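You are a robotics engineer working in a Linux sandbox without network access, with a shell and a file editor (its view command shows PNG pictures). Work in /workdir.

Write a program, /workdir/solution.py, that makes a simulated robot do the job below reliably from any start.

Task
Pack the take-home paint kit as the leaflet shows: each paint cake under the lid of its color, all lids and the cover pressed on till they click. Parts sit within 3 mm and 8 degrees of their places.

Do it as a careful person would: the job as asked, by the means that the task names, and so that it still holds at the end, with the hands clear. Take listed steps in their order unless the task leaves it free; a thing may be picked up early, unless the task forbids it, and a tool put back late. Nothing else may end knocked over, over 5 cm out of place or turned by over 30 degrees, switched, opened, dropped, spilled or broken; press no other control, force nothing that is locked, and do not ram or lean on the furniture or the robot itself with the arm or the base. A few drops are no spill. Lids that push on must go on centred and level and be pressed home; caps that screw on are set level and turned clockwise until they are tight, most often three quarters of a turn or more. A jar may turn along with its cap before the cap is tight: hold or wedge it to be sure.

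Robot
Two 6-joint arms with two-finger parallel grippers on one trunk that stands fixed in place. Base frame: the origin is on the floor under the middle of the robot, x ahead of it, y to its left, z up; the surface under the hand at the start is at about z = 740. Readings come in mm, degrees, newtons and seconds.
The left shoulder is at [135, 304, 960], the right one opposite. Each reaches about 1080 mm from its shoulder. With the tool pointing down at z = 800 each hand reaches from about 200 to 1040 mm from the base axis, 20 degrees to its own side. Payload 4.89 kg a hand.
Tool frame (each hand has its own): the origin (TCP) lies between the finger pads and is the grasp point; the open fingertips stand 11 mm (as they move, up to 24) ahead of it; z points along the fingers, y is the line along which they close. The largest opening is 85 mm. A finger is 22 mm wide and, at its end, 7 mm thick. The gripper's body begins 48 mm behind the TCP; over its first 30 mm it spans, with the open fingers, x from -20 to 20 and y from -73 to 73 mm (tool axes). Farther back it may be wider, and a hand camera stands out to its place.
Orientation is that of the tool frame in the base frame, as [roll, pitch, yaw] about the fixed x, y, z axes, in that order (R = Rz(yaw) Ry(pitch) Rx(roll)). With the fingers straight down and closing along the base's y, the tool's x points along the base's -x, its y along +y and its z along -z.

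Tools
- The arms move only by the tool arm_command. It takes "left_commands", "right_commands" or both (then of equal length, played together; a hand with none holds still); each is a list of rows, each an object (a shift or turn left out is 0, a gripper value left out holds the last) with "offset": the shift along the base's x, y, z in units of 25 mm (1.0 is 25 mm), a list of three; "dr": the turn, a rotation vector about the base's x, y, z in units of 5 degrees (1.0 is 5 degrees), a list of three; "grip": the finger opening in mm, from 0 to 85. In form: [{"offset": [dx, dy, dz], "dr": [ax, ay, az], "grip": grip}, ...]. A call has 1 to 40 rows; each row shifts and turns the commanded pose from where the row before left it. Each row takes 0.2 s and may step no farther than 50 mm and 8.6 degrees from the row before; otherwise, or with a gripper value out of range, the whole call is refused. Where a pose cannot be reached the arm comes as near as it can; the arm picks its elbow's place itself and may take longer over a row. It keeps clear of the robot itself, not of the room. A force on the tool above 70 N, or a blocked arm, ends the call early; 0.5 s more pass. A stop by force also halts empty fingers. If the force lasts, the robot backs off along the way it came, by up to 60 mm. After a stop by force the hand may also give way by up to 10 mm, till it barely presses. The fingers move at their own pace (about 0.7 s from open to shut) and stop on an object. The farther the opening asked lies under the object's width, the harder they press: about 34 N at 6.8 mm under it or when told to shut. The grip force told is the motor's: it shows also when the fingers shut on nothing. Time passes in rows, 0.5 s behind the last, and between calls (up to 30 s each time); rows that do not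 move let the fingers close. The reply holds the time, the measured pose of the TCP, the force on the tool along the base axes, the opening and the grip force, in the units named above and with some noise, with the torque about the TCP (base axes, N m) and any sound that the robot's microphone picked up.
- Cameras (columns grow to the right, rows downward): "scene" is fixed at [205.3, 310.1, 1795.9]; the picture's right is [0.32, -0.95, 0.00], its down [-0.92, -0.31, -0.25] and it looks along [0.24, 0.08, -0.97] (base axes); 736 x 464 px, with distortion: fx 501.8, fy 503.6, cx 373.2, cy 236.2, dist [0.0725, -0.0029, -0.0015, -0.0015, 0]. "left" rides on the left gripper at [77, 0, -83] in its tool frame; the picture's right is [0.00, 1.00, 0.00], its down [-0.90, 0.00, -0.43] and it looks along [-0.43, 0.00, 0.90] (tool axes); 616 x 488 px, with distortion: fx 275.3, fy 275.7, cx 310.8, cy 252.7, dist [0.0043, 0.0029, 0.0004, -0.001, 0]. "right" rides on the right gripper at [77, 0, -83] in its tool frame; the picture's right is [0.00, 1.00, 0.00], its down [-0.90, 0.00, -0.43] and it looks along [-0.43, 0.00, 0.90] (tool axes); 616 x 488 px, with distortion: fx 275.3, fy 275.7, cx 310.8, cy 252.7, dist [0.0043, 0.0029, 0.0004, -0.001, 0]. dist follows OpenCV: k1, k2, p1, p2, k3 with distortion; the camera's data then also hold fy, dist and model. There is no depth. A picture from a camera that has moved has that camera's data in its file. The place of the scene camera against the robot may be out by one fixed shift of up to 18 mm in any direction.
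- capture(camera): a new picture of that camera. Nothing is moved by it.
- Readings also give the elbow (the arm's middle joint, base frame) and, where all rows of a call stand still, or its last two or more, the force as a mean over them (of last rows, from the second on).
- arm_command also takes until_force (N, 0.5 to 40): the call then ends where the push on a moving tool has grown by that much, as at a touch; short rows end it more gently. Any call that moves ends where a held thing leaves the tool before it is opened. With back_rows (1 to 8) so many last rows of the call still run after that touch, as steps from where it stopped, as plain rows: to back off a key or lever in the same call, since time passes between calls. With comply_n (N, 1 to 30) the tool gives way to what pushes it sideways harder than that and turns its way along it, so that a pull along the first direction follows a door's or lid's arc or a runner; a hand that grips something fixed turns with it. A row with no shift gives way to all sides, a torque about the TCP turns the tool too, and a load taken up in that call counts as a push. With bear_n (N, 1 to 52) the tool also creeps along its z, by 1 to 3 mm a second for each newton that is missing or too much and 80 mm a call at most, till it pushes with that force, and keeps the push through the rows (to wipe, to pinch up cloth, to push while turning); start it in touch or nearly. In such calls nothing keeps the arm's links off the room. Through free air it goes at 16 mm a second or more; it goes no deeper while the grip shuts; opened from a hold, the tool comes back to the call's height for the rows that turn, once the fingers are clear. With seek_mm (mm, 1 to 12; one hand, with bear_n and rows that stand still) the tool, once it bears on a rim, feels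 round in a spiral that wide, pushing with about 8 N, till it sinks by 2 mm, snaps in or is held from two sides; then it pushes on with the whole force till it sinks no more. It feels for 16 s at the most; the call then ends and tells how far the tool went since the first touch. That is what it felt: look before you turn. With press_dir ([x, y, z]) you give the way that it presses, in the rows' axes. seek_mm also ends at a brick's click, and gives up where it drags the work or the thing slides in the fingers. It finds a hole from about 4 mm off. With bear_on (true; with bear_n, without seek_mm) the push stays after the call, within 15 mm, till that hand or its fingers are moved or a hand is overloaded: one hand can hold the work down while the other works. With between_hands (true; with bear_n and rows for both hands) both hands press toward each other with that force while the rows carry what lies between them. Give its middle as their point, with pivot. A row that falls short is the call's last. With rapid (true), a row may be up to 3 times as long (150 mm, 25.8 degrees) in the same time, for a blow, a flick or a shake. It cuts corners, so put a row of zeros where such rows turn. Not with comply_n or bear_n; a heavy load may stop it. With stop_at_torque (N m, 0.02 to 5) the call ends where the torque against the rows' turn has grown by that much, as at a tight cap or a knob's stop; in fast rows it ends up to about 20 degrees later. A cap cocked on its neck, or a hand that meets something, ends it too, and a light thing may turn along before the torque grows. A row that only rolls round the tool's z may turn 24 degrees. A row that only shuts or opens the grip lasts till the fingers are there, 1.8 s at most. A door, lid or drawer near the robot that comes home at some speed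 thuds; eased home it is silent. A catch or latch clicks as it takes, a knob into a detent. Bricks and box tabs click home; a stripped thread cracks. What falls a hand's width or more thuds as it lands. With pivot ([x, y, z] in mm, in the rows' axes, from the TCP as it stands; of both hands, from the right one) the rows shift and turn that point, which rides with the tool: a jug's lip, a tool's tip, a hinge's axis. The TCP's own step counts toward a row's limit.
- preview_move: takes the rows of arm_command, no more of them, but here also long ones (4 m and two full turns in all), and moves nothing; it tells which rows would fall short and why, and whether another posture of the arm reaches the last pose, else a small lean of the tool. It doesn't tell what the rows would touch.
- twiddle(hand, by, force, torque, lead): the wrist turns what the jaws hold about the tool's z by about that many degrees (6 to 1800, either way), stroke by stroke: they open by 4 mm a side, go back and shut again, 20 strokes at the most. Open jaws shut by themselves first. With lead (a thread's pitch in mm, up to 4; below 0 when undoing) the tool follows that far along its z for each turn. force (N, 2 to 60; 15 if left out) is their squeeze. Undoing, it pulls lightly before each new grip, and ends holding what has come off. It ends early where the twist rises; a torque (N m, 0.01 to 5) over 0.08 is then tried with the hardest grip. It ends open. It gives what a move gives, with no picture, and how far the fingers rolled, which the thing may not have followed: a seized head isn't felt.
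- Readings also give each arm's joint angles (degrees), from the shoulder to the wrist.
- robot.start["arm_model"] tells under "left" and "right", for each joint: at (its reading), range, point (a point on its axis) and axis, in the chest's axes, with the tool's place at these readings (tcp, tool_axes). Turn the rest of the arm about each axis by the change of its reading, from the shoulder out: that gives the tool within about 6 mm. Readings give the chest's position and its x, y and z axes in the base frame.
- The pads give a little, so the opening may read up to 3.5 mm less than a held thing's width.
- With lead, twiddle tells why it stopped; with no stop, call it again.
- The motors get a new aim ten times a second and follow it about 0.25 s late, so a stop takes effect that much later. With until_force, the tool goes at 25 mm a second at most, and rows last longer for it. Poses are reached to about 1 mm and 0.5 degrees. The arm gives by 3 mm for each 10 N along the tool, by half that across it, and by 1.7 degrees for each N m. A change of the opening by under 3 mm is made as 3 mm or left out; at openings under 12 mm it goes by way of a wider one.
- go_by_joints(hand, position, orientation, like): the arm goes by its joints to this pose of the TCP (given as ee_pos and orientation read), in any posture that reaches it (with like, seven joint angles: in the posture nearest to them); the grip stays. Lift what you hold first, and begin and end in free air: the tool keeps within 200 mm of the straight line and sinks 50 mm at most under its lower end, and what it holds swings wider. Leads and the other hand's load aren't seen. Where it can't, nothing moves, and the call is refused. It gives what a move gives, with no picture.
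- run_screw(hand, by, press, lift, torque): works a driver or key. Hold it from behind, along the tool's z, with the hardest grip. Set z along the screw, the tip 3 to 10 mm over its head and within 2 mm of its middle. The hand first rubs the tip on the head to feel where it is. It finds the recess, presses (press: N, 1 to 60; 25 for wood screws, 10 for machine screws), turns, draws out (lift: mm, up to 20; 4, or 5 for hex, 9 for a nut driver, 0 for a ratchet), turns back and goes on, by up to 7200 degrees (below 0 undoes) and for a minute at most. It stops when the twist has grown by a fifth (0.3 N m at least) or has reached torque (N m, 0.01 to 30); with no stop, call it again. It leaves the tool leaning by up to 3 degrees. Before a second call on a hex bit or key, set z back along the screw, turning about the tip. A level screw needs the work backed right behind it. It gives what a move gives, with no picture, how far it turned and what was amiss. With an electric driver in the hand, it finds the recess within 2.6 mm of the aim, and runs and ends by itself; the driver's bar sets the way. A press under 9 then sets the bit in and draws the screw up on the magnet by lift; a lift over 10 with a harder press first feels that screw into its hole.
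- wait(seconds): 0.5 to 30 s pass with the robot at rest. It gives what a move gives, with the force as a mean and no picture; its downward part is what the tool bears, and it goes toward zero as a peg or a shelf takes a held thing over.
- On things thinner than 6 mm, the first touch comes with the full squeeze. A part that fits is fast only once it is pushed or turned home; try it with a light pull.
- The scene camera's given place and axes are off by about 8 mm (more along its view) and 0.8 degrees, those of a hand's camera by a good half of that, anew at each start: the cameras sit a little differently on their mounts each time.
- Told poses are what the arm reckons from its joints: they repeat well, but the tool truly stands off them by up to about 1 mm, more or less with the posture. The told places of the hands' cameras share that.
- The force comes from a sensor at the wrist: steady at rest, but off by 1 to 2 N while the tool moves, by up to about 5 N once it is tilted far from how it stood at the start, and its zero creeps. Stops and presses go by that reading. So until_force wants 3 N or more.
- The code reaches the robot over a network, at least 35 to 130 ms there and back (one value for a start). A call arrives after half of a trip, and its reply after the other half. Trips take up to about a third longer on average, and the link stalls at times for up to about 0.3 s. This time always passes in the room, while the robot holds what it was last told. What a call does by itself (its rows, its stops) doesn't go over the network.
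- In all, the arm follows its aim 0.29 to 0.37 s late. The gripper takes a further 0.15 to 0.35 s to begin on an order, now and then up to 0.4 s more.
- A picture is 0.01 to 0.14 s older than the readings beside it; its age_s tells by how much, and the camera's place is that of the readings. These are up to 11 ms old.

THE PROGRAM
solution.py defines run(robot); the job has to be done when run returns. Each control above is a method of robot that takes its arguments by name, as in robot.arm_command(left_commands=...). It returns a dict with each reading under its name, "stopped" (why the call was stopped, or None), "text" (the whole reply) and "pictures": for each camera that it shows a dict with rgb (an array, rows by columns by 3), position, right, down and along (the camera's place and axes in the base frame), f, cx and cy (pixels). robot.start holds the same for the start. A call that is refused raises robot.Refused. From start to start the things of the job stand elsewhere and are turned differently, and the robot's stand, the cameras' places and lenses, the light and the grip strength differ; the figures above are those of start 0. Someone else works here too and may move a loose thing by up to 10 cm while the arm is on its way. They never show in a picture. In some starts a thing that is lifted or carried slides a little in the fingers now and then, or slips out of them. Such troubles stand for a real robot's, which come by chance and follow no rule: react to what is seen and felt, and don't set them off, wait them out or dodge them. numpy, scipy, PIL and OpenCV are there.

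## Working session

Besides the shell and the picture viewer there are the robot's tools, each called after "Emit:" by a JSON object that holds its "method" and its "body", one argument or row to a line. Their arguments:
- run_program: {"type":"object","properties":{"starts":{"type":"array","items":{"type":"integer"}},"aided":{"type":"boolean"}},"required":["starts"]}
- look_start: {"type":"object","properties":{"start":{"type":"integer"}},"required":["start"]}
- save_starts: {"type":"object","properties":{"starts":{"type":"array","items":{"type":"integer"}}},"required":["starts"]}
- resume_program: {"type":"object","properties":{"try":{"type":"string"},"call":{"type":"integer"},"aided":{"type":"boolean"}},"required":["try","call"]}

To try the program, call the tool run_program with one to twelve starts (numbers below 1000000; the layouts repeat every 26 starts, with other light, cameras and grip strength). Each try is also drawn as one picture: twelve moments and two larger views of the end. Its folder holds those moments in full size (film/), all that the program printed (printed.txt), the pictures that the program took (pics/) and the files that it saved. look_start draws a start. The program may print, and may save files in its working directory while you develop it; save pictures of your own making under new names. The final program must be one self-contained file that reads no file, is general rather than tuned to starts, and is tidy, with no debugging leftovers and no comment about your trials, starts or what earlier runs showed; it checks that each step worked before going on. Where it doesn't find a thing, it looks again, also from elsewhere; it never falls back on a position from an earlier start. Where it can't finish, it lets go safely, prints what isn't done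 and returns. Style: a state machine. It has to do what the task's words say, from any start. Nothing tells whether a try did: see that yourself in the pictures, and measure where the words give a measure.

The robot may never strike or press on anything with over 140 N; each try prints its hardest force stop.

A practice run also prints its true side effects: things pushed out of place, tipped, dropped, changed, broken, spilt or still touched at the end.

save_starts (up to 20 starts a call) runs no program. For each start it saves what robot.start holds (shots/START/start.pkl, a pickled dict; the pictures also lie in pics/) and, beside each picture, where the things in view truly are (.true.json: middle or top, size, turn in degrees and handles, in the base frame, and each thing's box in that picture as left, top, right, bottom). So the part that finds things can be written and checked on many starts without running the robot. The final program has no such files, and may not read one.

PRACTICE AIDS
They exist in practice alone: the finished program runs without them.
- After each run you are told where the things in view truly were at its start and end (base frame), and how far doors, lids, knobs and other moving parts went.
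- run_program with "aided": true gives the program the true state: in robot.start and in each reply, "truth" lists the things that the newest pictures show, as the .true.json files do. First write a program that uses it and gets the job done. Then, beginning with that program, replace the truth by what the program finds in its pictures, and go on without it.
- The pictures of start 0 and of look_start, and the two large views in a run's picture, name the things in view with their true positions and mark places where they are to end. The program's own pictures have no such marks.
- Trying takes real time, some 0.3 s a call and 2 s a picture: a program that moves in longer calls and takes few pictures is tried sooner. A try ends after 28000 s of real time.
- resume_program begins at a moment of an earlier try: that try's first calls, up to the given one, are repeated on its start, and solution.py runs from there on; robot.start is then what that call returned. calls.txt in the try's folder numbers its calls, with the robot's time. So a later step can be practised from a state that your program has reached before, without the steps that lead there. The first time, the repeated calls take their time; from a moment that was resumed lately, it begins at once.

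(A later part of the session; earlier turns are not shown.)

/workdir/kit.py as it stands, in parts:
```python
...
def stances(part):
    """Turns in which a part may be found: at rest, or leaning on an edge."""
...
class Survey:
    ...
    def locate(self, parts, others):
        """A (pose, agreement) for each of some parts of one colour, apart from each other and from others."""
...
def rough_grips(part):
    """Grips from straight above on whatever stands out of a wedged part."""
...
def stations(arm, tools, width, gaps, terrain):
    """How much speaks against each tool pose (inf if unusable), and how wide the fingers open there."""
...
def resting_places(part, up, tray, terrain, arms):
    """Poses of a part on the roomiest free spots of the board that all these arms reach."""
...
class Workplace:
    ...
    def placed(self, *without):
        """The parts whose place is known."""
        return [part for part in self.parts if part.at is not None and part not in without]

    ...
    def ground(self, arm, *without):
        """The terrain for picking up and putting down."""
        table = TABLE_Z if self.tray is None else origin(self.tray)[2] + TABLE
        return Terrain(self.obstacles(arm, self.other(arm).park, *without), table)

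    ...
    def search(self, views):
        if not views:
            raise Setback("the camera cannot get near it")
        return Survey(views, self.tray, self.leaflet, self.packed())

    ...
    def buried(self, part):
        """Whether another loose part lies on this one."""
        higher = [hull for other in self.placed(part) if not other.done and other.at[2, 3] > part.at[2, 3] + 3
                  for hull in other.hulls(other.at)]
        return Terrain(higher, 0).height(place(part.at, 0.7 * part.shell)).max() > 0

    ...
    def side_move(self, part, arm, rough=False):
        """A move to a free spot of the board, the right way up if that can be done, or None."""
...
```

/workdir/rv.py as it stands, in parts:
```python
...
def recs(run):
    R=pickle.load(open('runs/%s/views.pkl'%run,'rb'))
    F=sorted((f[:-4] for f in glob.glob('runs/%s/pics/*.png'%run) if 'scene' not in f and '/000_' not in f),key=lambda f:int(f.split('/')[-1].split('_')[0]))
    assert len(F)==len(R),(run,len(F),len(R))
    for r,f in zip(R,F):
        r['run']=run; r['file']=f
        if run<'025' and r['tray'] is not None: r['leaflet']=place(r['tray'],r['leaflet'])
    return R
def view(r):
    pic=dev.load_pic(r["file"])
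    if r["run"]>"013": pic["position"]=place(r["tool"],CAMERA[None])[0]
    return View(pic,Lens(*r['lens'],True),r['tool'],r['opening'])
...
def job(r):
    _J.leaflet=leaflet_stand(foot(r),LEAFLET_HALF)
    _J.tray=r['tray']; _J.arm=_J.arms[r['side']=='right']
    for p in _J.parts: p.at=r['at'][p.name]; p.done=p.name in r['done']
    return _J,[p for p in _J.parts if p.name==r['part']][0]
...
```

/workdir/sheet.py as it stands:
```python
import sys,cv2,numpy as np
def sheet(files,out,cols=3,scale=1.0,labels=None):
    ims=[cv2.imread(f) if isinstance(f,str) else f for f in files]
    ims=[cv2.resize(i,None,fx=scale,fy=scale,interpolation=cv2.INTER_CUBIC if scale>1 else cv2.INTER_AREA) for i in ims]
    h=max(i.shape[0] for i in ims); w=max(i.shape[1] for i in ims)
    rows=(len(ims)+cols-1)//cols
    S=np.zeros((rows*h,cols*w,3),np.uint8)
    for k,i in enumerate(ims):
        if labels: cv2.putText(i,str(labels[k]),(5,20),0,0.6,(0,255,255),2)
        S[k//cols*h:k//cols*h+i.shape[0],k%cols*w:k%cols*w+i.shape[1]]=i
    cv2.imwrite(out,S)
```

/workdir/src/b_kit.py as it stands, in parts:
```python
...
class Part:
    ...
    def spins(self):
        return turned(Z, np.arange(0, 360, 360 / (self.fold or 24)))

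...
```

```bash
cd /workdir && sed -n 216,430p src/h_states.py; cat t15.py; cat tails/drop.py tails/log.py
```

```text
            return State.PLAN
        part.at = move.source = at
        return State.GRASP

    def close_on(self, tool, width):
        """Go gently down to a tool pose and squeeze a thing there; returns where the tool stood."""
        arm, near = self.arm, withdrawn(tool, 28)
        stopped = arm.follow(np.concatenate([line(arm.tool, near, 5), line(near, tool, 5)]), until_force=5)["stopped"]
        if length(origin(tool) - origin(arm.tool)) > 3.5:
            raise Setback("the fingers met something")
        if stopped:
            arm.go(withdrawn(arm.tool, 1))
        tool = arm.tool
        arm.set_grip(width - SQUEEZE)
        return tool

    def grasp(self):
        part, move, arm = self.part, self.move, self.arm
        held = np.linalg.inv(self.close_on(move.source @ move.grasp, move.width)) @ move.source
        held[1, 3] = np.linalg.inv(move.grasp)[1, 3]  # the fingers centre it
        if not arm.squeezes or abs(arm.opening - move.width + 0.5) > (2.2 if move.final else 4):
            raise Setback("the fingers did not close on it")
        self.held, self.insertions, part.stand = held, 0, None
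        self.inspected &= part is self.cover
        if arm.go(withdrawn(arm.tool, HOVER), 20)["stopped"]:
            raise Setback("it did not come up with the fingers")
        return State.CARRY

    def carry(self):
        self.check_hold()
        load = place(self.held, self.part.shell)
        self.hover(self.move.target @ np.linalg.inv(self.held), self.airway(self.arm, self.part), load, (35, 0))
        self.check_hold()
        return State.ALIGN

    def holding(self):
        return self.held is not None and self.arm.squeezes

    def check_hold(self):
        if not self.holding():
            raise Setback("it slipped out of the fingers")

    def align(self):
        """Measure in one picture both how the part sits in the hand and where its place is."""
        part, move, view = self.part, self.move, self.arm.look()
        axes = np.kron(np.eye(2), view.tool[:3, :3])
        firm, slid, twisted = (0.5, 0.7, 0.4, 1, 1, 1), (4, 0.7, 4, 1, 1, 1), (5, 1.5, 5, 5, 12, 5)
        doubts = [axes @ np.diag(np.square(doubt)) @ axes.T for doubt in (firm, slid, twisted)]
        expected = view.tool @ self.held
        at, agreement = fit_expected(part, [self.sight(view, part, expected)], expected, doubts)
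        if agreement > SEEN:
            self.held = np.linalg.inv(view.tool) @ at
        elif move.final and agreement < SEEN / 2:
            raise Setback("it has shifted in the fingers")
        if move.final:
            hiding = part.hulls(at)[:1 if part is self.cover else None]
            hiding += [hull for other in self.placed(part, self.cover) for hull in other.hulls(other.at)]
            tray, _ = fit_tray(view, self.tray, np.array([1.5, 1.5, 0.25, 0.1, 0.1, 0.4]), (4, 2, 2), hiding)
            seats = shifted(tray @ part.goal, part.drop * Z) @ part.spins()
            move.target = seats[length(gap(move.target, seats)[:, 3:]).argmin()]
        return State.INSERT

    def insert(self):
        """Lower the part until it touches, and check by the depth that it went in."""
        part, move, arm = self.part, self.move, self.arm
        seat = move.target @ np.linalg.inv(self.held)
        rim = (part.entry - part.drop) * move.final

        def height():
            return arm.tool[2, 3] - seat[2, 3]

        self.insertions += 1
        part.snapped = arm.clicked = False
        arm.go(shifted(seat, height() * Z))
        if not arm.go(shifted(seat, (rim + 4) * Z), 5, until_force=6)["stopped"]:
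            if move.final and part.drop:
                for aside in np.outer((0, 1, -1, 2, -2), move.target[:3, 2]):
                    if aside.any():
                        arm.go(shifted(seat, aside + (rim + 4) * Z))
                    if not arm.go(shifted(seat, aside), 2, until_force=3.5)["stopped"] or height() < 1.5:
                        break
            else:
                arm.go(shifted(seat, -4 * Z), 2, until_force=5)
                if move.final and height() > rim / 2:
                    arm.send(np.zeros((3, 6)), bear_n=10, seek_mm=3, press_dir=[0, 0, -1])
        self.check_hold()
        if height() < (rim / 2 if move.final else 15):
            return State.RELEASE
        arm.go(shifted(arm.tool, HOVER * Z), 20)
        if self.insertions > 3:
            raise Setback("it does not go in")
        return State.CARRY

    def release(self):
        part, move, arm = self.part, self.move, self.arm
        arm.set_grip(move.release)
        part.at, part.sure, self.held = shifted(move.target, -part.drop * move.final * Z), False, None
        arm.go(withdrawn(arm.tool, HOVER), 15)
        return State.VERIFY if move.final else self.detour()

    def in_place(self, part, views):
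        """Whether pictures show a part in its place; if not, note where it seems to be."""
        sights = [self.sight(view, part, part.at) for view in views]
        doubts = (0.7, 0.7, 0.6, 1.5, 1.5, 1.5), (4, 4, 4, 1.5, 1.5, 1.5), (4, 4, 4, 12, 12, 12)
        at, agreement = fit_expected(part, sights, part.at, doubts, self.tray)
        at = right_way_round(part, sights, at)
        if agreement > 0.3 and self.fits(part, at):
            return True
        part.at, part.sure = at, False
        return False

    def snapped(self):
        """Whether the current part has been heard to click home."""
        self.part.snapped |= self.arm.clicked
        self.arm.clicked = False
        return self.part.snapped

    def verify(self):
        part = self.part
        if not self.snapped() and not self.in_place(part, [self.arm.look()]):
            part.at = self.goal(part)
            if not self.in_place(part, self.close_views(part)):
                raise Setback("it does not sit right")
        if part.click and not self.snapped():
            return State.PRESS
        part.done = True
        return State.CHOOSE

    def press(self):
        """Press a lid or the cover home with the shut fingertips."""
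        part, arm = self.part, self.arm
        self.touch(part.top())
        for more in (0, 8, 16):
            if not self.snapped():
                arm.send(np.zeros((3, 6)), bear_n=part.click + more, press_dir=[0, 0, -1])
        arm.go(shifted(arm.tool, HOVER * Z))
        if not self.snapped():
            raise Setback("it did not click")
        part.done = True
        return State.CHOOSE

    def inspect(self):
        """Before the cover goes on, see that all else is still in its place."""
        self.take_over(self.home)
        self.track()
        centre = origin(self.tray)
        views = self.views([(centre, 200, self.outward(centre) + swing, 0) for swing in (-70, 0, 70)])
        for part in self.parts[:-1]:
            lidded = any(other.click and other.done and other.colour == part.colour for other in self.parts[:-1])
            if (part.click or not lidded) and not self.in_place(part, views):
                part.done = False
                part.setbacks += 1
        self.inspected = True
        return State.CHOOSE

    def recover(self):
        """Get the hand clear after a setback, and go on from what it holds."""
        part, arm = self.part, self.arm
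        arm.send(np.zeros((3, 6)))
        if self.held is not None and not self.holding():
            part.at, self.held = arm.tool @ self.held, None
            part.at[2, 3] = self.ground(arm, part).height(origin(part.at)) + part.depth(part.at)
        if self.held is None and arm.squeezes:
            arm.set_grip(arm.opening + 8)
        if arm.tool[2, 3] < TABLE_Z + 90:
            arm.go(withdrawn(arm.tool, HOVER), 15)
        part.sure, self.jolted = False, True
        if self.held is not None:
            return State.PUT_BACK
        if self.tray is None or not self.home.lens.calibrated:
            self.tray, self.jolted = None, False
            return State.FIND_TRAY
        return State.FIND

    def put_back(self):
        """Aim the held part at a free spot, or else at where it came from."""
        part, move, arm = self.part, self.move, self.arm
        terrain = self.ground(arm, part)
        move.target, move.final, self.insertions = move.source, False, 0
        for up in part.stances[:3] + [move.source[2, :3]]:
            targets = resting_places(part, up, self.tray, terrain, [arm])
            costs, releases = stations(arm, targets @ np.linalg.inv(self.held), move.width, (9, 4), terrain)
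            if np.isfinite(costs).any():
                move.target, move.release = targets[costs.argmin()], releases[costs.argmin()]
                break
        return State.CARRY

    def finish(self, trouble):
        """Let go of what is held, clear the hands and tell what is not done."""
        arm = self.arm
        with suppress(Setback, self.robot.Refused):
            if self.holding():
                arm.go(shifted(arm.tool, (TABLE_Z - arm.tool[2, 3]) * Z), 4, until_force=4)
            if arm.squeezes:
                arm.set_grip(arm.opening + 8)
            if arm.tool[2, 3] < TABLE_Z + 90:
                arm.go(withdrawn(arm.tool, HOVER), 15)
            self.park(arm)
        left = [part.name for part in self.parts if not part.done]
        if left:
            print(f"Stopped at the {self.part.name}: {trouble}. Not done: {', '.join(left)}.")
        else:
            print("The paint kit is packed.")


def run(robot):
    Job(robot).run()
from rv import *
for run,n0,n1 in [('021_start19',332,338),('024_start26',393,397)]:
    R=[r for r in recs(run) if n0<=r['n']<=n1 and r['state']=='find']; J,part=job(R[-1])
    S=J.search([view(r) for r in R]); part.at=S.locate([part],J.placed(part))[0][0]
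    terrain=J.ground(J.arm,part); print(place(np.linalg.inv(J.tray),place(part.at,part.points)))
    points = place(part.at, part.skin); O=[]
    top = np.append(origin(part.at)[:2], points[:, 2].max())
    for yaw, aside, depth in product(range(0, 180, 15), range(-16, 17, 4), (4.5, 7, 9.5, 12, 14.5, 17, 20, 24)):
        tips = pose(top - depth * Z, yaw * Z) @ DOWN @ pose(aside * X)
        local = place(np.linalg.inv(tips), points)
        inside = np.minimum(11 - abs(local[:, 0]), -local[:, 2])
        pinched, core = local[inside > 0], local[inside > 3, 1]
        if len(core) > 40:
            low, high = pinched[:, 1].min(), pinched[:, 1].max()
            taper = max(core.min() - low, high - core.max())
            skew = angle(pinched[pinched[:, 1] > high - 1].mean(0) - pinched[pinched[:, 1] < low + 1].mean(0), Y)
            width = 2 * round((high - low) / 2)
            tool = tips @ pose((low + high) / 2 * Y - tip_depth(width) * Z)
            c=stations(J.arm,np.array([tool,tool@turned(Z,180)]),width,(17,9),terrain)[0].min()
            if np.isfinite(c): O.append((taper,skew,yaw-heading(J.tray[:3,0]),aside,depth,width,c))
    print(np.array(sorted(O))[:12])
# practice only: lets parts fall on the way, to try the recovery
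_follow=Arm.follow
def follow(arm,path,**o):
    j=G['job']
    if 'rng' not in G: G['rng']=np.random.default_rng(int(np.asarray(j.robot.start['pictures']['scene']['rgb']).sum())+SALT); G['dropped']=set()
    if G['state']=='carry' and j.part.name not in G['dropped'] and len(path)>2:
        G['dropped'].add(j.part.name)
        if G['rng'].random()<RATE(j.part):
            k=int(G['rng'].integers(1,len(path))); P=np.concatenate([[arm.tool],path[:k+1]]); rows=gap(P[:-1],P[1:])
            C=[{"offset":(r[:3]/25).tolist(),"dr":(r[3:]/5).tolist(),"grip":0.0 if i<k-2 else min(85.,j.move.width+14.)} for i,r in enumerate(rows)][:40]
            arm.readings.update(arm.robot.arm_command(**{arm.side+'_commands':C})); r=arm.send(np.zeros((1,6)))
            log('DROP',j.part.name,origin(arm.tool)); return dict(r,stopped='DROP')
    return _follow(arm,path,**o)
Arm.follow=follow
SALT=1
RATE=lambda p: 0.15 if "cake" in p.name or "lid" in p.name else 0.95 if p.name=="house" else 0.6
import pickle,time,os,traceback
np.set_printoptions(suppress=True,linewidth=200,precision=1)
LOG=open('log.txt','w',buffering=1); REC=[]; N=[0]; G={}
def log(*a): print('%4d %5.0f'%(N[0],G['job'].arm.readings['t']),*a,file=LOG)
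def _truth(part):
    T=G.get('truth') or []; T=T['things'] if isinstance(T,dict) else T
    T=[t for t in T if part.name.split()[-1] in t['name']]
    if not T or part.at is None: return ''
    t=min(T,key=lambda t:length(origin(part.at)-t['centre']))
    return 'TRUE d=%s tilt %d'%(origin(part.at)-t['centre'],t['tilt'])
_fe=fit_expected
def fit_expected(part,sights,start,doubts,tray=None):
    G['fits']=[]; r=_fe(part,sights,start,doubts,tray); F=G.pop('fits')
    R=np.kron(np.eye(2),sights[0][0].tool[:3,:3].T) if np.ndim(doubts[0])==2 else np.eye(6)
    log('     fit',part.name,' '.join('%.2f%s'%(f[1],'*'*(f is r)) for f in F),R@gap(start,r[0]))
    return r
_hv=hollow_vote
def hollow_vote(*a):
    r=_hv(*a)
    if r: G.setdefault('votes',[]).append(round(float(r),1))
    return r
_rw=right_way_round
def right_way_round(part,sights,at):
    G['votes']=[]; r=_rw(part,sights,at)
    if part.hollow and (r is not at or at[2,2]<.7 or min(map(abs,G['votes']+[1]))<.4): log('     ends',part.name,G['votes'],'FLIP'*(r is not at))
    return r
_ft=fit_tray
def fit_tray(view,tray,doubt,reaches,cover=()):
    r=_ft(view,tray,doubt,reaches,cover)
    if G['state'] in('align','track'): log('     tray',len(r[1][0]),gap(tray,r[0]))
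    return r
_fp=fit_part
def fit_part(part,sights,start,doubt,reaches,tray=None):
    r=_fp(part,sights,start,doubt,reaches,tray)
    if 'fits' in G: G['fits'].append(r)
    if G['state']=='aim': log('     aim %.2f'%r[1],gap(start,r[0]))
    return r
_loc=Survey.locate
def _locate(s,parts,others):
    R=_loc(s,parts,others)
    for part,r in zip(parts,R): log('     locate',part.name,'%.2f'%r[1],*(() if r[0] is None else (origin(r[0]),'tilt %d'%angle(r[0][:3,2],Z))))
    return R
Survey.locate=_locate
_look=Arm.look
def look(arm):
    v=_look(arm); j=G['job']
    REC.append(dict(n=N[0],side=arm.side,tool=v.tool,opening=v.opening,state=G['state'],part=j.part.name,at={p.name:p.at for p in j.parts},done=[p.name for p in j.parts if p.done],tray=j.tray,held=j.held,truth=G.get('truth'),lens=(arm.lens.mount,arm.lens.gain),leaflet=j.leaflet[0] if j.leaflet else None))
    return v
Arm.look=look
def _wrap(name):
    f=getattr(Job,name)
    def g(j):
        G['state']=name; t=time.time()
        try: r=f(j)
        except Exception as e:
            log('!!',name,j.part.name,repr(e)[:200]); G['notes'].append('%d %s %s: %s'%(N[0],name,j.part.name,'DROP' if 'DROP' in str(e) else 'SLIP' if 'held thing' in str(e) else str(e)[:40])); raise
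        m=j.move; x=''
        if name=='plan' and r is State.AIM:
            a,b=m.source@m.grasp,m.target@m.grasp
            x='%s%s %.1f w%d tilt %d/%d inc %d open %d/%d el %d/%d'%(m.arm.side[0],'' if m.final else ' SIDE'+' ROUGH'*(m.width not in [h.width for h in j.part.holds])+' up %s'%m.target[2,:3],m.cost,m.width,angle(a[:3,2],-Z),angle(b[:3,2],-Z),abs(angle(a[:3,1],Z)-90),m.opening-m.width,m.release-m.width,m.arm.joints(a)[2],m.arm.joints(b)[2])
            if not m.final: G['notes'].append('%d side %s'%(N[0],j.part.name))
        if name=='grasp': x='opening %.1f'%j.arm.opening
        if name=='insert':
            x='rest %s'%gap(m.target@np.linalg.inv(j.held),j.arm.tool)
            if r is State.CARRY: G['notes'].append('%d stuck %s'%(N[0],j.part.name))
        if name in('aim','verify') or (name=='find' and time.time()-t>1): x='at %s tilt %d '%(origin(j.part.at),angle(j.part.at[:3,2],Z))+_truth(j.part) if j.part.at is not None else ''
        if name=='track': x='%s %.1f'%(origin(j.tray),heading(j.tray[:3,0]))
        if name=='calibrate': x='%s %s %.1f %s'%(j.arm.side,origin(j.tray),heading(j.tray[:3,0]),j.arm.lens.mount)
        if x or name in('drag','nudge','recover','survey','inspect','put_back','press'): log(name,j.part.name,'->',r.name,x)
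        return r
    setattr(Job,name,g)
for _s in State:
    if _s is not State.DONE: _wrap(_s.name.lower())
def run(robot):
    t0=time.time(); G['notes']=[]
    class R:
        def __getattr__(s,k):
            f=getattr(robot,k)
            if k in('start','Refused'): return f
            def g(**kw):
                r=f(**kw); N[0]+=1
                if 'seek_mm' in kw: G['notes'].append('seek '+G['job'].part.name); open('seek.txt','a').write('%d %s\n'%(N[0],r['text']))
                if r.get('truth'): G['truth']=r['truth']
                side=G['job'].arm.side
                if k=='arm_command' and (r['stopped'] or r.get('heard') or 'bear_n' in kw):
                    log('       ',{a:b for a,b in kw.items() if 'commands' not in a and a!='press_dir'},str(r['stopped'])[:130],r.get('heard',''),'z',r[side+'_ee_pos'][2],'F',r[side+'_wrist_force'],r['text'][:0])
                return r
            return g
    job=G['job']=Job(R())
    try: job.run()
    except Exception: traceback.print_exc(file=LOG); raise
    finally:
        pickle.dump(REC,open('views.pkl','wb'))
        print('t',round(job.arm.readings['t']),'real',round(time.time()-t0),'; '.join(G['notes'])[:900])
```

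```bash
cd /workdir && cat src/d_view.py src/e_fit.py
```

```text
# ------------------------------------------------------------------ pictures

@dataclass
class Lens:
    """What is learnt about a camera: how it sits on its mount and its colour cast."""
    mount: np.ndarray = field(default_factory=lambda: np.zeros(6))
    gain: np.ndarray = field(default_factory=lambda: np.ones(3))
    calibrated: bool = False


class View:
    """A picture with the camera that took it."""

    def __init__(self, picture, lens, tool=None, opening=WIDE):
        self.rgb = np.asarray(picture["rgb"], np.uint8)
        self.lens, self.tool, self.opening = lens, tool, opening
        self.told = frame(*(np.asarray(picture[k], float) for k in ("right", "down", "along", "position")))
        self.focal = np.array([picture["f"], picture.get("fy", picture["f"])])
        self.centre = np.array([picture["cx"], picture["cy"]])
        self.distortion = np.asarray(picture.get("dist", np.zeros(5)), float)
        self.camera = self.mounted(lens.mount)

    def mounted(self, mount):
        return self.told @ pose(mount[:3], mount[3:])

    def project(self, points, camera=None):
        camera = self.camera if camera is None else camera
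        local = (points - origin(camera)) @ camera[:3, :3]
        x, y = np.moveaxis(np.clip(local[..., :2] / np.maximum(local[..., 2:], 1), -3, 3), -1, 0)
        k1, k2, p1, p2, k3 = self.distortion
        r2 = x * x + y * y
        radial = 1 + r2 * (k1 + r2 * (k2 + r2 * k3))
        bent = [x * radial + 2 * p1 * x * y + p2 * (r2 + 2 * x * x), y * radial + 2 * p2 * x * y + p1 * (r2 + 2 * y * y)]
        return np.stack(bent, -1) * self.focal + self.centre

    @cached_property
    def grey(self):
        return self.rgb.astype(np.float32).mean(2)

    @cached_property
    def balanced(self):
        return cv2.GaussianBlur(self.rgb * self.lens.gain.astype(np.float32), None, 0.6)

    def hidden(self, pieces=()):
        """A mask of the picture's border, the fingers and further convex pieces."""
        mask = np.ones(self.rgb.shape[:2], np.float32)
        mask[2:-2, 2:-2] = 0
        if self.tool is not None:
            for extent in finger_boxes(self.opening):
                fill(mask, self.project(place(self.tool, box(*extent))), 1, 2 if self.lens.calibrated else 22)
        for piece in pieces:
            fill(mask, self.project(piece), 1, 2)
        return mask


def sample(image, pixels, outside=0):
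    """Interpolate a picture at an array of pixel positions."""
    flat = np.asarray(pixels, np.float32).reshape(-1, pixels.shape[-2], 2)
    values = cv2.remap(image, flat, None, cv2.INTER_LINEAR, borderValue=outside)
    return values.reshape(pixels.shape[:-1] + image.shape[2:])


def peaks(values, positions):
    """Place and height of the peak in each row, between the samples."""
    rows, best = np.arange(len(values)), np.clip(values.argmax(1), 1, len(positions) - 2)
    before, top, after = (values[rows, best + k] for k in (-1, 0, 1))
    part = np.clip(0.5 * (before - after) / np.minimum(before - 2 * top + after, -1e-6), -1, 1)
    return positions[best] + part * (positions[1] - positions[0]), top


# ------------------------------------------------------------ finding the tray

def spot_tray(view, centre, span, cell, yaws):
    """The best match (score, pose) of the tray's pattern around a place on the table."""
    def grid(a, b):
        xs, ys = (np.arange(-round(half / cell), round(half / cell) + 1) * cell for half in (a, b))
        return np.stack(np.meshgrid(xs, ys, [0.0], indexing="ij"), -1)[:, :, 0]

    cells = grid(TRAY_HALF[0] + 15, TRAY_HALF[1] + 15)
    pattern = np.where((abs(cells[..., :2]) < TRAY_HALF).all(-1), 1 - 0.5 * in_cut_out(cells), 0.2)
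    pattern = cv2.GaussianBlur(pattern.astype(np.float32), None, 0.8)
    area = grid(span, span)
    centre = np.append(centre[:2], TABLE_Z - TABLE)
    pixels = view.project(area + centre)
    hidden = sample(view.hidden(), pixels, 1) > 0.5
    flat = np.where(hidden, np.median(view.grey), sample(view.grey, pixels)).astype(np.float32)
    flat += 4 * (np.indices(flat.shape).sum(0) % 2)  # keeps blank areas from matching anything
    best = (0, None)
    for yaw in yaws:
        spin = cv2.getRotationMatrix2D(((len(flat) - 1) / 2,) * 2, -yaw, 1)
        image = cv2.warpAffine(flat, spin, flat.shape, flags=cv2.INTER_NEAREST, borderMode=cv2.BORDER_REFLECT)
        _, score, _, (j, i) = cv2.minMaxLoc(cv2.matchTemplate(image, pattern, cv2.TM_CCOEFF_NORMED))
        if score > best[0]:
            best = (score, pose(centre, yaw * Z) @ pose(area[i, j] - cells[0, 0]))
    return best


def tray_marks(view, tray, reach, hidden):
    """Edges of the tray in a picture: points in its frame, their pixels and the edges' normals."""
    pixels = view.project(place(tray, EDGE_POINTS))
    along = unit(view.project(place(tray, EDGE_POINTS + 0.2 * np.cross(Z, EDGE_NORMALS))) - pixels)
    normals = np.stack([-along[:, 1], along[:, 0]], 1)
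    steps = np.arange(-reach - 1, reach + 1.1, 0.5)
    probes = pixels[:, None] + steps[:, None] * normals[:, None]
    profile = sum(sample(view.grey, probes + k * along[:, None]) for k in (-1, 0, 1)) / 3
    white = np.percentile(profile[:, 0], 75)
    drop = (profile[:, :-4] - profile[:, 4:]) / (white + 1) * (profile[:, :-4] > 0.72 * white)
    offset, strength = peaks(np.minimum(drop, 0.15 + 0.2 * drop), steps[2:-2])
    clear = sample(hidden, probes, 1).max(1) < 0.5
    good = clear & (strength > 0.06)
    return EDGE_POINTS[good], (pixels + offset[:, None] * normals)[good], normals[good]


def mark_errors(view, tray, marks, camera=None):
    points, pixels, normals = marks
    return np.sum((view.project(place(tray, points), camera) - pixels) * normals, 1)


def fit_tray(view, tray, doubt, reaches, hiding=()):
    """Refine the tray's pose on one picture; returns it with the edges that agree."""
    hidden, nudge = view.hidden(hiding), np.zeros(6)
    for reach in reaches:
        marks = tray_marks(view, nudged(tray, nudge), reach, hidden)
        nudge = least_squares(lambda v: np.append(mark_errors(view, nudged(tray, v), marks), v / doubt),
                              nudge, loss="cauchy", f_scale=reach / 5, ftol=1e-3).x
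    tray = nudged(tray, nudge)
    agree = abs(mark_errors(view, tray, marks)) < 0.8
    return tray, tuple(m[agree] for m in marks)


def fit_mount(views, tray, hiding):
    """Find from several pictures of the tray both its pose and how the camera is mounted."""
    seen = []
    for view in views:
        _, rough = spot_tray(view, origin(tray), 165, 1.5, heading(tray[:3, 0]) + np.arange(-2, 2.1, 1))
        if rough is not None:
            _, marks = fit_tray(view, rough, np.array([9, 9, 9, 1, 1, 3]), (5, 3, 2, 2), hiding)
            if len(marks[0]) > 80:
                seen.append((view, marks))
    if len(seen) < 4:
        raise Setback("too few good pictures of the tray")

    def unpack(v):
        return pose(v[:3], v[3] * Z), v[4:]

    def errors(v):
        tray, mount = unpack(v)
        found = [mark_errors(view, tray, marks, view.mounted(mount)) / 3 for view, marks in seen]
        return np.concatenate(found + [mount / [40, 40, 40, 4, 4, 4], [(v[2] - TABLE_Z + TABLE) / 8]])

    start = np.concatenate([origin(tray), [heading(tray[:3, 0])], np.zeros(6)])
    result = least_squares(errors, start, loss="soft_l1", f_scale=0.15, x_scale="jac", ftol=1e-6)
    if np.median(abs(result.fun)) * 3 > 0.8:
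        raise Setback("the pictures of the tray disagree")
    return unpack(result.x)


def white_balance(views, tray, mount):
    """Channel gains that make the tray's shaded and unclipped whites neutral."""
    inside = place(tray, EDGE_POINTS + 3 * EDGE_NORMALS * in_cut_out(EDGE_POINTS + EDGE_NORMALS)[:, None])
    colours = np.concatenate([sample(view.rgb, view.project(inside, view.mounted(mount))) for view in views])
    colours = colours.astype(float)
    colours = colours[(colours.min(1) > 80) & (colours.max(1) < 200) & (colours.min(1) > 0.65 * colours.max(1))]
    return np.median(colours[:, 1:2] / colours, 0)


def spot_leaflet(views, tray):
    """The pose of the leaflet's foot, from where its white paper borders the table."""
    up = slanted(X, np.radians(LEAFLET_LEAN))
    sides = [(s * LEAFLET_HALF * Y + h * up, -s * Y) for s in (-1, 1) for h in range(10, 130, 8)]
    foot = [(y * Y, up) for y in np.linspace(-0.95, 0.95, 30) * LEAFLET_HALF]
    border, inward = np.moveaxis(np.array(sides + foot), 1, 0)
    probes = np.concatenate([border + 5 * inward, border - 5 * inward])
    maps = [(view, cv2.blur(likeness(view.balanced, "white"), (3, 3)) - 0.5, view.hidden()) for view in views]
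    best = np.array([185.0, 0, 0])
    for spans, steps in (((56, 140, 12), (8, 10, 2)), ((6, 8, 1.5), (2, 2, 0.5))):
        options = best + np.array(list(product(*(np.arange(-a, a + 0.1, b) for a, b in zip(spans, steps)))))
        feet = tray @ pose(options * (1, 1, 0) + TABLE * Z, options * Z)
        score = 0
        for view, white, hidden in maps:
            pixels = view.project(place(feet, probes))
            inside, outside = np.split(sample(white, pixels) * (sample(hidden, pixels, 1) < 0.5), 2, axis=1)
            score = score + (inside - outside).sum(1)
        best = options[score.argmax()]
    return feet[score.argmax()]


# ----------------------------------------------------------- finding the parts

def likeness(colours, name, slack=0):
    """How much white-balanced colours (rows, columns, 3) look like a named one, from 0 to 1."""
    hue, saturation, value = np.moveaxis(cv2.cvtColor(colours.astype(np.float32), cv2.COLOR_RGB2HSV), -1, 0)
    middle, tolerance, least, most = COLOURS[name]
    ramps = [(tolerance + slack + 4 - abs((hue - middle + 180) % 360 - 180)) / 5, (saturation - least) / 0.1 + 0.5,
             (most + slack / 40 - saturation) / 0.06 + 0.5, (value - (110 if name == "white" else 28)) / 15]
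    return np.clip(ramps, 0, 1).prod(0)


def outline(view, part, piece, at, tray):
    """Visible points of a piece's outline, in the base frame, and its outward normals in the picture."""
    pixels = view.project(place(at, piece.points)).astype(np.float32)
    ring = cv2.convexHull(pixels, returnPoints=False).ravel()
    sides = pixels[np.roll(ring, -1)] - pixels[ring]
    run = np.cumsum(length(sides))
    count = int(np.clip(run[-1] / 3, 4, 64))
    marks = (np.arange(count) + 0.5) * run[-1] / count
    side = np.searchsorted(run, marks)
    share = ((run[side] - marks) / length(sides[side]))[:, None]
    points = share * piece.points[ring[side]] + (1 - share) * piece.points[np.roll(ring, -1)[side]]
    eye = (origin(view.camera) - origin(at)) @ at[:3, :3]
    seen = np.ones(count, bool)
    for other in part.pieces:
        if other is not piece and other.opaque:
            seen &= ~other.hides(points, eye)
            if other.colour == piece.colour:  # no edge shows in front of the same colour
                seen &= ~other.hides(2 * points - eye, points)
    points = place(at, points)
    if tray is not None:
        sunk, eye = (place(np.linalg.inv(tray), p) for p in (points, origin(view.camera)[None]))
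        crossing = sunk + (eye - sunk) * sunk[:, 2:] / (sunk[:, 2:] - eye[:, 2:])
        seen &= (sunk[:, 2] > 1) | in_cut_out(crossing) | (abs(crossing[:, :2]) > TRAY_HALF).any(1)
    return points[seen], unit(sides[side[seen]][:, ::-1] * (1, -1))


def part_marks(view, part, at, reach, hidden, tray):
    """For points on a part's outline: how its pose moves them, where the edge lies, how clear it is."""
    found = [np.zeros((0, 8))]
    steps = np.arange(-reach - 2, reach + 2.1, 0.5)
    for piece in part.pieces:
        points, normals = outline(view, part, piece, at, tray) if piece.colour else ((), ())
        if not len(points):
            continue
        pixels = view.project(points[:, None] + np.vstack([np.zeros(3), 0.1 * np.eye(3)]))
        slopes = np.sum((pixels[:, 1:] - pixels[:, :1]) * normals[:, None], -1) * 10
        probes = pixels[:, :1] + steps[:, None] * normals[:, None]
        colours = sample(view.balanced, probes)
        alike = likeness(colours, piece.colour, 3)
        total = colours.sum(-1, keepdims=True) + 300
        shade = np.concatenate([colours / total, 0.1 * np.log(total)], -1)
        change = length(shade[:, 6:-2] - shade[:, 2:-6]) / 0.055
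        gate = np.maximum(alike[:, :-8], alike[:, 1:-7]) * (1 - 0.85 * alike[:, 8:])
        nearness = 1 - 0.3 * (steps[4:-4] / reach) ** 2
        rough, clarity = peaks(np.minimum(change, 0.7 + 0.3 * np.sqrt(change)) * gate * nearness, steps[4:-4])
        offset, _ = peaks(change * (abs(steps[4:-4] - rough[:, None]) < 1.3), steps[4:-4])
        marks = np.column_stack([slopes, np.radians(np.cross(points - origin(at), slopes)), offset, clarity.clip(0, 1)])
        found.append(marks[sample(hidden, probes[:, abs(steps) <= 2], 1).max(1) < 0.5])
    return np.concatenate(found)


def fit_part(part, sights, start, doubt, reaches, tray=None):
    """Refine a part's pose on (view, hidden mask) pairs; returns it and the share of the outline that agrees.

    doubt tells how far the start may be off: six spreads or their covariance.
    With tray, what is sunk in it does not count.
    """
    doubt = np.asarray(doubt, float)
    trust = np.diag(doubt**-2) if doubt.ndim == 1 else np.linalg.inv(doubt)
    at = start
    for reach in reaches:
        marks = np.concatenate([part_marks(view, part, at, reach, hidden, tray) for view, hidden in sights])
        slopes, offsets, clarity = marks[:, :6], marks[:, 6], marks[:, 7]
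        step, drift = np.zeros(6), gap(start, at)
        for scale in np.geomspace(reach, reach / 4, 5):
            weighted = slopes.T * clarity / (1 + ((slopes @ step - offsets) / scale) ** 2)
            step = np.linalg.solve(weighted @ slopes + trust, weighted @ offsets - trust @ drift)
        at = nudged(at, step)
    agree = np.minimum(1, 3 * clarity) * np.exp(-((slopes @ step - offsets) / 1.0) ** 2)
    return at, agree.sum() / (len(agree) + 8)


def fit_expected(part, sights, start, doubts, tray=None):
    """Fit a part that is expected at start, with three ever wider doubts.

    The farther a fit lets the part stray, the better it has to agree to be chosen.
    """
    fits = [fit_part(part, sights, start, doubt, (14, 9, 5, 3, 2, 2)[skip:], tray) for doubt, skip in zip(doubts, (2, 0, 0))]
    return fits[np.argmax([agreement - handicap for (_, agreement), handicap in zip(fits, (0, 0.06, 0.16))])]


def hollow_vote(view, hidden, part, at):
    """Above 0 if the rim of a recess shows at the part's hollow end, below 0 if that end is plain."""
    radius, z = part.hollow
    facing = np.sign(z) * unit(origin(view.camera) - origin(at @ pose(z * Z))) @ at[:3, 2]
    spokes = rings(*[(radius + r, z) for r in np.arange(-4, 3.1, 0.25)], sides=120)
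    pixels = view.project(place(at, spokes)).reshape(-1, 120, 2)
    seen = sample(hidden, pixels, 1).reshape(-1, 24, 5).max((0, 2)) < 0.5
    if facing < 0.4 or seen.sum() < 8:
        return 0
    colours = sample(view.rgb * view.lens.gain.astype(np.float32), pixels).reshape(-1, 24, 5, 3).mean(2) + 4
    glow = np.log(colours.max(-1) / np.median(colours[:8].max(-1), 0))
    own = np.where(length(unit(colours) - np.median(unit(colours[:8]), (0, 1))) < 0.1, glow, -1)
    rim = np.max([own[8 + k:21 + k] for k in range(2, 8)], 0)
    groove = (np.minimum(rim, 0) - glow[8:21]).max(0).clip(0)
    return np.clip(groove[seen].mean() / 0.035 - 1, -1, 1.5) * facing * seen.mean()


def right_way_round(part, sights, at):
    """The pose, or the one with the ends swapped if the pictures speak for that."""
    ways = [at, part.reversed(at)]
    votes = [sum(hollow_vote(*sight, part, way) for sight in sights) for way in ways] if part.hollow else (0, 0)
    return ways[int(votes[1] > votes[0] + 0.1)]


def stances(part):
    """Turns in which a part may be found: at rest, or leaning on an edge."""
    found = []
    for up in part.stances:
        span = 360 / (part.fold or 360) if abs(up[2]) > 0.99 else 360
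        found += [turned(Z, yaw) @ swung(up, Z) for yaw in np.arange(0, span, 15 if part.long else 30)]
    if not part.long:
        spins = (0, 30, 60) if part.fold else (0,)
        found += [turned(Z, yaw) @ turned(X, 32) @ turned(Z, spin) for yaw in range(0, 360, 60) for spin in spins]
    return found


def levelled(part, at, within):
    """The pose turned into the nearest stance, or None if none is that near."""
    up = at[2, :3]
    if part.fold:
        ways = place(part.spins(), np.array(part.stances)).reshape(-1, 3)
    else:
        ways = [Z, -Z, unit(up * (1, 1, 0) + 1e-6 * X)]
    nearest = min(ways, key=lambda way: angle(way, up))
    return at @ swung(nearest, up) if angle(nearest, up) < within else None


class Survey:
    """Pictures of the table, searched for parts."""

    CELL = 3.0

    def __init__(self, views, tray, leaflet, packed):
        self.tray, self.leaflet = tray, np.concatenate(leaflet)
        self.ground = Terrain([place(tray, piece) for piece in FIXTURES], tray[2, 3] + TABLE)
        self.known = [place(tray, stand) for stand in STANDS] + packed
        self.sights = [(view, view.hidden(self.known)) for view in views]
        self.levels = {}

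    @staticmethod
    def merit(view, hidden, points):
        """How well a picture shows the points: the nearer and steeper, the better."""
        rays = origin(view.camera) - points
        seen = sample(hidden, view.project(points), 1) < 0.5
        return seen * (300 / length(rays).clip(170)) ** 2 * unit(rays)[..., 2].clip(0) ** 2

    def level(self, height):
        """A grid at some height over the ground, and each picture's colours and weights on it."""
        if height not in self.levels:
            xs, ys = np.arange(-275, 260, self.CELL), np.arange(-560, 560, self.CELL)
            cells = place(self.tray, np.stack(np.meshgrid(xs, ys, [0.0], indexing="ij"), -1)[:, :, 0])
            cells[..., 2] = cv2.GaussianBlur(self.ground.height(cells), None, 4) + height
            colours = [sample(view.balanced, view.project(cells)) for view, _ in self.sights]
            weights = [self.merit(view, view.hidden(self.known + [self.leaflet]), cells) for view, _ in self.sights]
            self.levels[height] = cells, colours, weights / (np.sum(weights, 0) + 0.01)
        return self.levels[height]

    def spots(self, part):
        """Places on the ground where the colours suit a part, best first."""
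        height = 57 if part.name == "cover" else 12
        cells, colours, weights = self.level(height)

        def votes(colour, spread):
            alike = sum(w * likeness(c, colour) for w, c in zip(weights, colours))
            return cv2.GaussianBlur(alike, None, spread / self.CELL)

        main, *others = dict.fromkeys(piece.colour for piece in part.pieces if piece.colour)
        score = votes(main, 18) if part.long else votes(main, 8) - votes(main, 20)
        if part.at is not None:
            score *= 1 + 2 * (length(cells - origin(part.at)) < 110)
        if main == "wood" and others:
            score *= np.minimum(1, 0.25 + 12 * sum(votes(colour, 14) for colour in others))
        tops = np.argwhere((score == cv2.dilate(score, np.ones((7, 7)))) & (score > 0.04))
        return [cells[i, j] - height * Z for i, j in sorted(tops, key=lambda top: -score[tuple(top)])]

    def best_sights(self, point, count=4):
        around = point + box((-12, 12), (-12, 12), (0, 0), 12)
        merits = np.array([self.merit(view, hidden, around) for view, hidden in self.sights])
        merits = merits.min(1) + 0.3 * merits.mean(1)
        return [self.sights[i] for i in np.argsort(-merits)[:count] if merits[i] > max(0.03, 0.1 * merits.max())]

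    def refine(self, part, at):
        """Fit a part near a pose; one that seems to rest flat is taken to do so."""
        sights = self.best_sights(place(at, part.points).mean(0) + 10 * Z)
        if not sights:
            return at, 0
        weight = 1 if len(sights) > 1 else 0.7  # in a single picture the background can deceive
        at, agreement = fit_part(part, sights, at, (9, 9, 9, 30, 30, 30), (6, 4, 2, 2), self.tray)
        sunk = at[2, 3] - part.depth(at) < self.ground.level - 6
        agreement *= not sunk
        flat = levelled(part, at, 14)
        if flat is not None:
            ground = self.ground.height(place(flat, 0.7 * part.points)).max()
            flat[2, 3] = ground + part.depth(flat)
            if abs(flat[2, 3] - at[2, 3]) < 5 or sunk:
                rest = fit_part(part, sights, flat, (9, 9, 0.01, 0.01, 0.01, 30), (4, 2, 2), self.tray)
                if rest[1] > 0.8 * agreement:
                    return rest[0], weight * max(rest[1], agreement)
        return at, weight * agreement

    def fit_at(self, part, spot):
        """The best (pose, agreement) of a part at a spot, however it lies."""
        sights = self.best_sights(spot + 12 * Z, 3)
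        rough, fits = [], [(None, 0)]
        sinks = (0, 11) if spot[2] > self.tray[2, 3] - 6 else (0,)
        for turn, sink in product(stances(part), sinks) if sights else ():
            middle = turn[:3, :3] @ part.pieces[0].points.mean(0) * (part.long, part.long, 0)
            start = shifted(turn, spot - middle + (part.depth(turn) - sink) * Z)
            rough.append(fit_part(part, sights, start, (6, 6, 4, 12, 12, 12), (11, 6, 3), self.tray))
        for at, _ in sorted(rough, key=lambda fit: -fit[1])[:3]:
            fits.append(self.refine(part, at))
            fits += [self.refine(part, other) for other in part.lookalikes(fits[-1][0])]
        return max(fits, key=lambda fit: fit[1])

    def locate(self, parts, others):
        """A (pose, agreement) for each of some parts of one colour, apart from each other and from others."""
        def apart(points):
            return all(length((a - b)[:2]) > 16 for a, b in combinations(points, 2))

        taken = [origin(other.at) for other in others if other.colour == parts[0].colour]
        options = []
        for part in parts:
            fits = [(None, 0)]
            for spot in [spot for spot in self.spots(part) if all(apart([spot, point]) for point in taken)][:5]:
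                if len(fits) <= len(parts) or max(agreement for _, agreement in fits) < 0.7:
                    fits.append(self.fit_at(part, spot))
            options.append(fits)
        choices = [fits for fits in product(*options) if apart([origin(at) for at, _ in fits if at is not None])]
        return max(choices, key=lambda fits: sum(agreement**2 for _, agreement in fits))
```

```bash
cd /workdir && cat rv.py mkres.py lg.sh t13.py
```

```text
from kit import *
import pickle,dev,glob
from sheet import sheet
from t7 import crop
np.set_printoptions(suppress=True,linewidth=200,precision=1)
K={p.name:p for p in kit()}
def recs(run):
    R=pickle.load(open('runs/%s/views.pkl'%run,'rb'))
    F=sorted((f[:-4] for f in glob.glob('runs/%s/pics/*.png'%run) if 'scene' not in f and '/000_' not in f),key=lambda f:int(f.split('/')[-1].split('_')[0]))
    assert len(F)==len(R),(run,len(F),len(R))
    for r,f in zip(R,F):
        r['run']=run; r['file']=f
        if run<'025' and r['tray'] is not None: r['leaflet']=place(r['tray'],r['leaflet'])
    return R
def view(r):
    pic=dev.load_pic(r["file"])
    if r["run"]>"013": pic["position"]=place(r["tool"],CAMERA[None])[0]
    return View(pic,Lens(*r['lens'],True),r['tool'],r['opening'])
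class Fake:
    Refused=KeyError
    def __init__(s): s.start=dev.start(0)
_J=Job(Fake())
def foot(r):
    P0=leaflet_stand(np.eye(4),LEAFLET_HALF)[0]; return np.vstack([np.linalg.lstsq(np.c_[P0,np.ones(8)],r['leaflet'],rcond=None)[0].T,[0,0,0,1]])
def job(r):
    _J.leaflet=leaflet_stand(foot(r),LEAFLET_HALF)
    _J.tray=r['tray']; _J.arm=_J.arms[r['side']=='right']
    for p in _J.parts: p.at=r['at'][p.name]; p.done=p.name in r['done']
    return _J,[p for p in _J.parts if p.name==r['part']][0]
def firm_fit(r,v,doubt=(0.6,1.5,0.4,1,1.5,1),reaches=(4,2,2)):
    J,p=job(r); e=v.tool@r['held']; A=np.kron(np.eye(2),v.tool[:3,:3])
    at,sc=fit_part(p,[J.sight(v,p,e)],e,A@np.diag(np.square(doubt))@A.T,reaches)
    return p,at,sc,A.T@gap(e,at)
# mkres.py RUN N [STATE]: solution.py that restores the job as it was at call N of RUN
import sys,os,base64,pickle
os.system('python build.py log')
from rv import *
run,n=sys.argv[1],int(sys.argv[2]); state=(sys.argv[3:]+['CHOOSE'])[0]
R=[r for r in recs(run) if r['n']<=n]; r=R[-1]
lens={x['side']:([a.tolist() for a in x['lens']],x['tray'].tolist()) for x in R if x['lens'][0].any()}
D=dict(lens=lens,side=r['side'],tray=r['tray'].tolist(),foot=foot(r).tolist(),at={k:None if v is None else v.tolist() for k,v in r['at'].items()},done=r['done'],part=r['part'])
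s=open('solution.py').read()
s=s.replace("state, trouble = State.FIND_TRAY, None","state, trouble = restore(self), None")
s+='''
D=%r
def restore(j):
    for a in j.arms:
        if a.side in D['lens']:
            (m,g),t=D['lens'][a.side]; a.lens=Lens(np.array(m),np.array(g),True); a.tray=np.array(t)
        a.grip=round(a.opening,1) if a.opening<85 else 85.
    j.arm=j.arms[D['side']=='right']; j.tray=np.array(D['tray'])
    j.home=min(j.arms,key=lambda arm: length(origin(j.tray)-arm.base))
    j.leaflet=leaflet_stand(np.array(D['foot']),LEAFLET_HALF)
    for p in j.parts:
        p.at=None if D['at'][p.name] is None else np.array(D['at'][p.name]); p.done=p.name in D['done']
        if p.name==D['part']: j.part=p
    j.inspected=len(D['done'])>=17 and %r
    N[0]=%d; j.jolted=True
    if os.environ.get('X') or %r: _c=Job.choose; Job.choose=lambda j: State.DONE if [p for p in j.parts if p.name==D['part']][0].done else _c(j)
    return State.%s
'''%(D,D['part']=='cover',n,'only' in sys.argv,state)
open('solution.py','w').write(s); print(r['n'],r['state'],r['part'],len(r['done']))
#!/bin/bash
# lg.sh run from to
grep -E "^ *[0-9]+ +[0-9]+ " runs/$1/log.txt | awk -v a=$2 -v b=$3 '$1>=a && $1<=b' | sed -E "s/stopped in row [0-9]+ \((left|right) hand\): //; s/the force on the tool changed by as much as was asked[^z]* z /touch z /; s/; the commanded pose[^z]* z / z /; s/'until_force'/uf/; s/ +/ /g; s/\[ /[/g; s/ \]/]/g; s/ t: .*//" | cut -c1-170
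from rv import *
import sys,time
def describe(m):
    a,b=m.source@m.grasp,m.target@m.grasp
    return '%s %s%s %.1f w%d tilt %d/%d inc %d open %d/%d el %d/%d'%(m.part.name,m.arm.side[0],'' if m.final else ' SIDE',m.cost,m.width,angle(a[:3,2],-Z),angle(b[:3,2],-Z),abs(angle(a[:3,1],Z)-90),m.opening-m.width,m.release-m.width,m.arm.joints(a)[2],m.arm.joints(b)[2])
for run,n0,n1 in [('021_start19',332,338),('024_start41',349,353),('024_start26',318,322),('024_start26',351,355),('024_start26',375,379),('024_start26',393,397),('024_start47',234,238),('024_start47',258,262),('021_start13',395,400),('021_start13',561,566),('021_start13',664,670),('021_start8',334,340),('021_start8',357,364)]:
    R=[r for r in recs(run) if n0<=r['n']<=n1 and r['state']=='find']; J,p=job(R[-1])
    S=J.search([view(r) for r in R]); t=time.time()
    p.at=right_way_round(p,S.sights,S.locate([p],[q for q in J.placed(p)])[0][0])
    J.home=J.arm; J.arm.lens.calibrated=True; J.other(J.arm).lens.calibrated=False
    print(run,n0,origin(p.at),p.at[2,:3])
    for k in range(4):
        t=time.time()
        m=J.next_move(p)
        if m is None: print('    NUDGE'); break
        print('   ',describe(m),origin(m.target),m.target[2,:3],round(time.time()-t,1)); m.part.at=m.target
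        if m.final: break
```

```bash
cd /workdir && cat > t16.py <<'E'
from rv import *
for run,n0,n1 in [('021_start19',332,338),('024_start26',393,397)]:
    R=[r for r in recs(run) if n0<=r['n']<=n1 and r['state']=='find']; J,part=job(R[-1]); J.home=J.arm
    S=J.search([view(r) for r in R]); part.at=S.locate([part],J.placed(part))[0][0]
    terrain=J.ground(J.arm,part); arm=J.arm
    print(run,'buried',J.buried(part),part.at[2,:3])
    G=rough_grips(part)
    for width,tools,costs in G:
        picks,_=stations(arm,(part.at@part.spins())[:,None]@tools,width,(17,9),terrain)
        good=np.flatnonzero(np.isfinite(picks.min(0)))
        if not len(good): continue
        out=[]
        for up in part.stances[:3]+[part.at[2,:3]]:
            T=resting_places(part,up,J.tray,terrain,{arm})
            puts,_=stations(arm,T[:,None]@tools[good],width,(9,4),terrain)
            out.append((len(T),np.isfinite(puts).sum()))
        print(width,len(tools),len(good),np.isfinite(picks).sum(1),out)
    print(J.side_move(part,arm,True) is not None)
E
python t16.py
```

```text
021_start19 buried False [ 0.5  0.7 -0.6]
46 42 10 [10  0] [(124, np.int64(0)), (116, np.int64(0)), (144, np.int64(0)), (0, np.int64(0))]
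False
024_start26 buried False [-0.2  0.9 -0.4]
38 50 2 [2 0] [(116, np.int64(0)), (116, np.int64(0)), (144, np.int64(0)), (0, np.int64(0))]
42 82 3 [3 0] [(116, np.int64(0)), (116, np.int64(0)), (144, np.int64(0)), (0, np.int64(0))]
False
```

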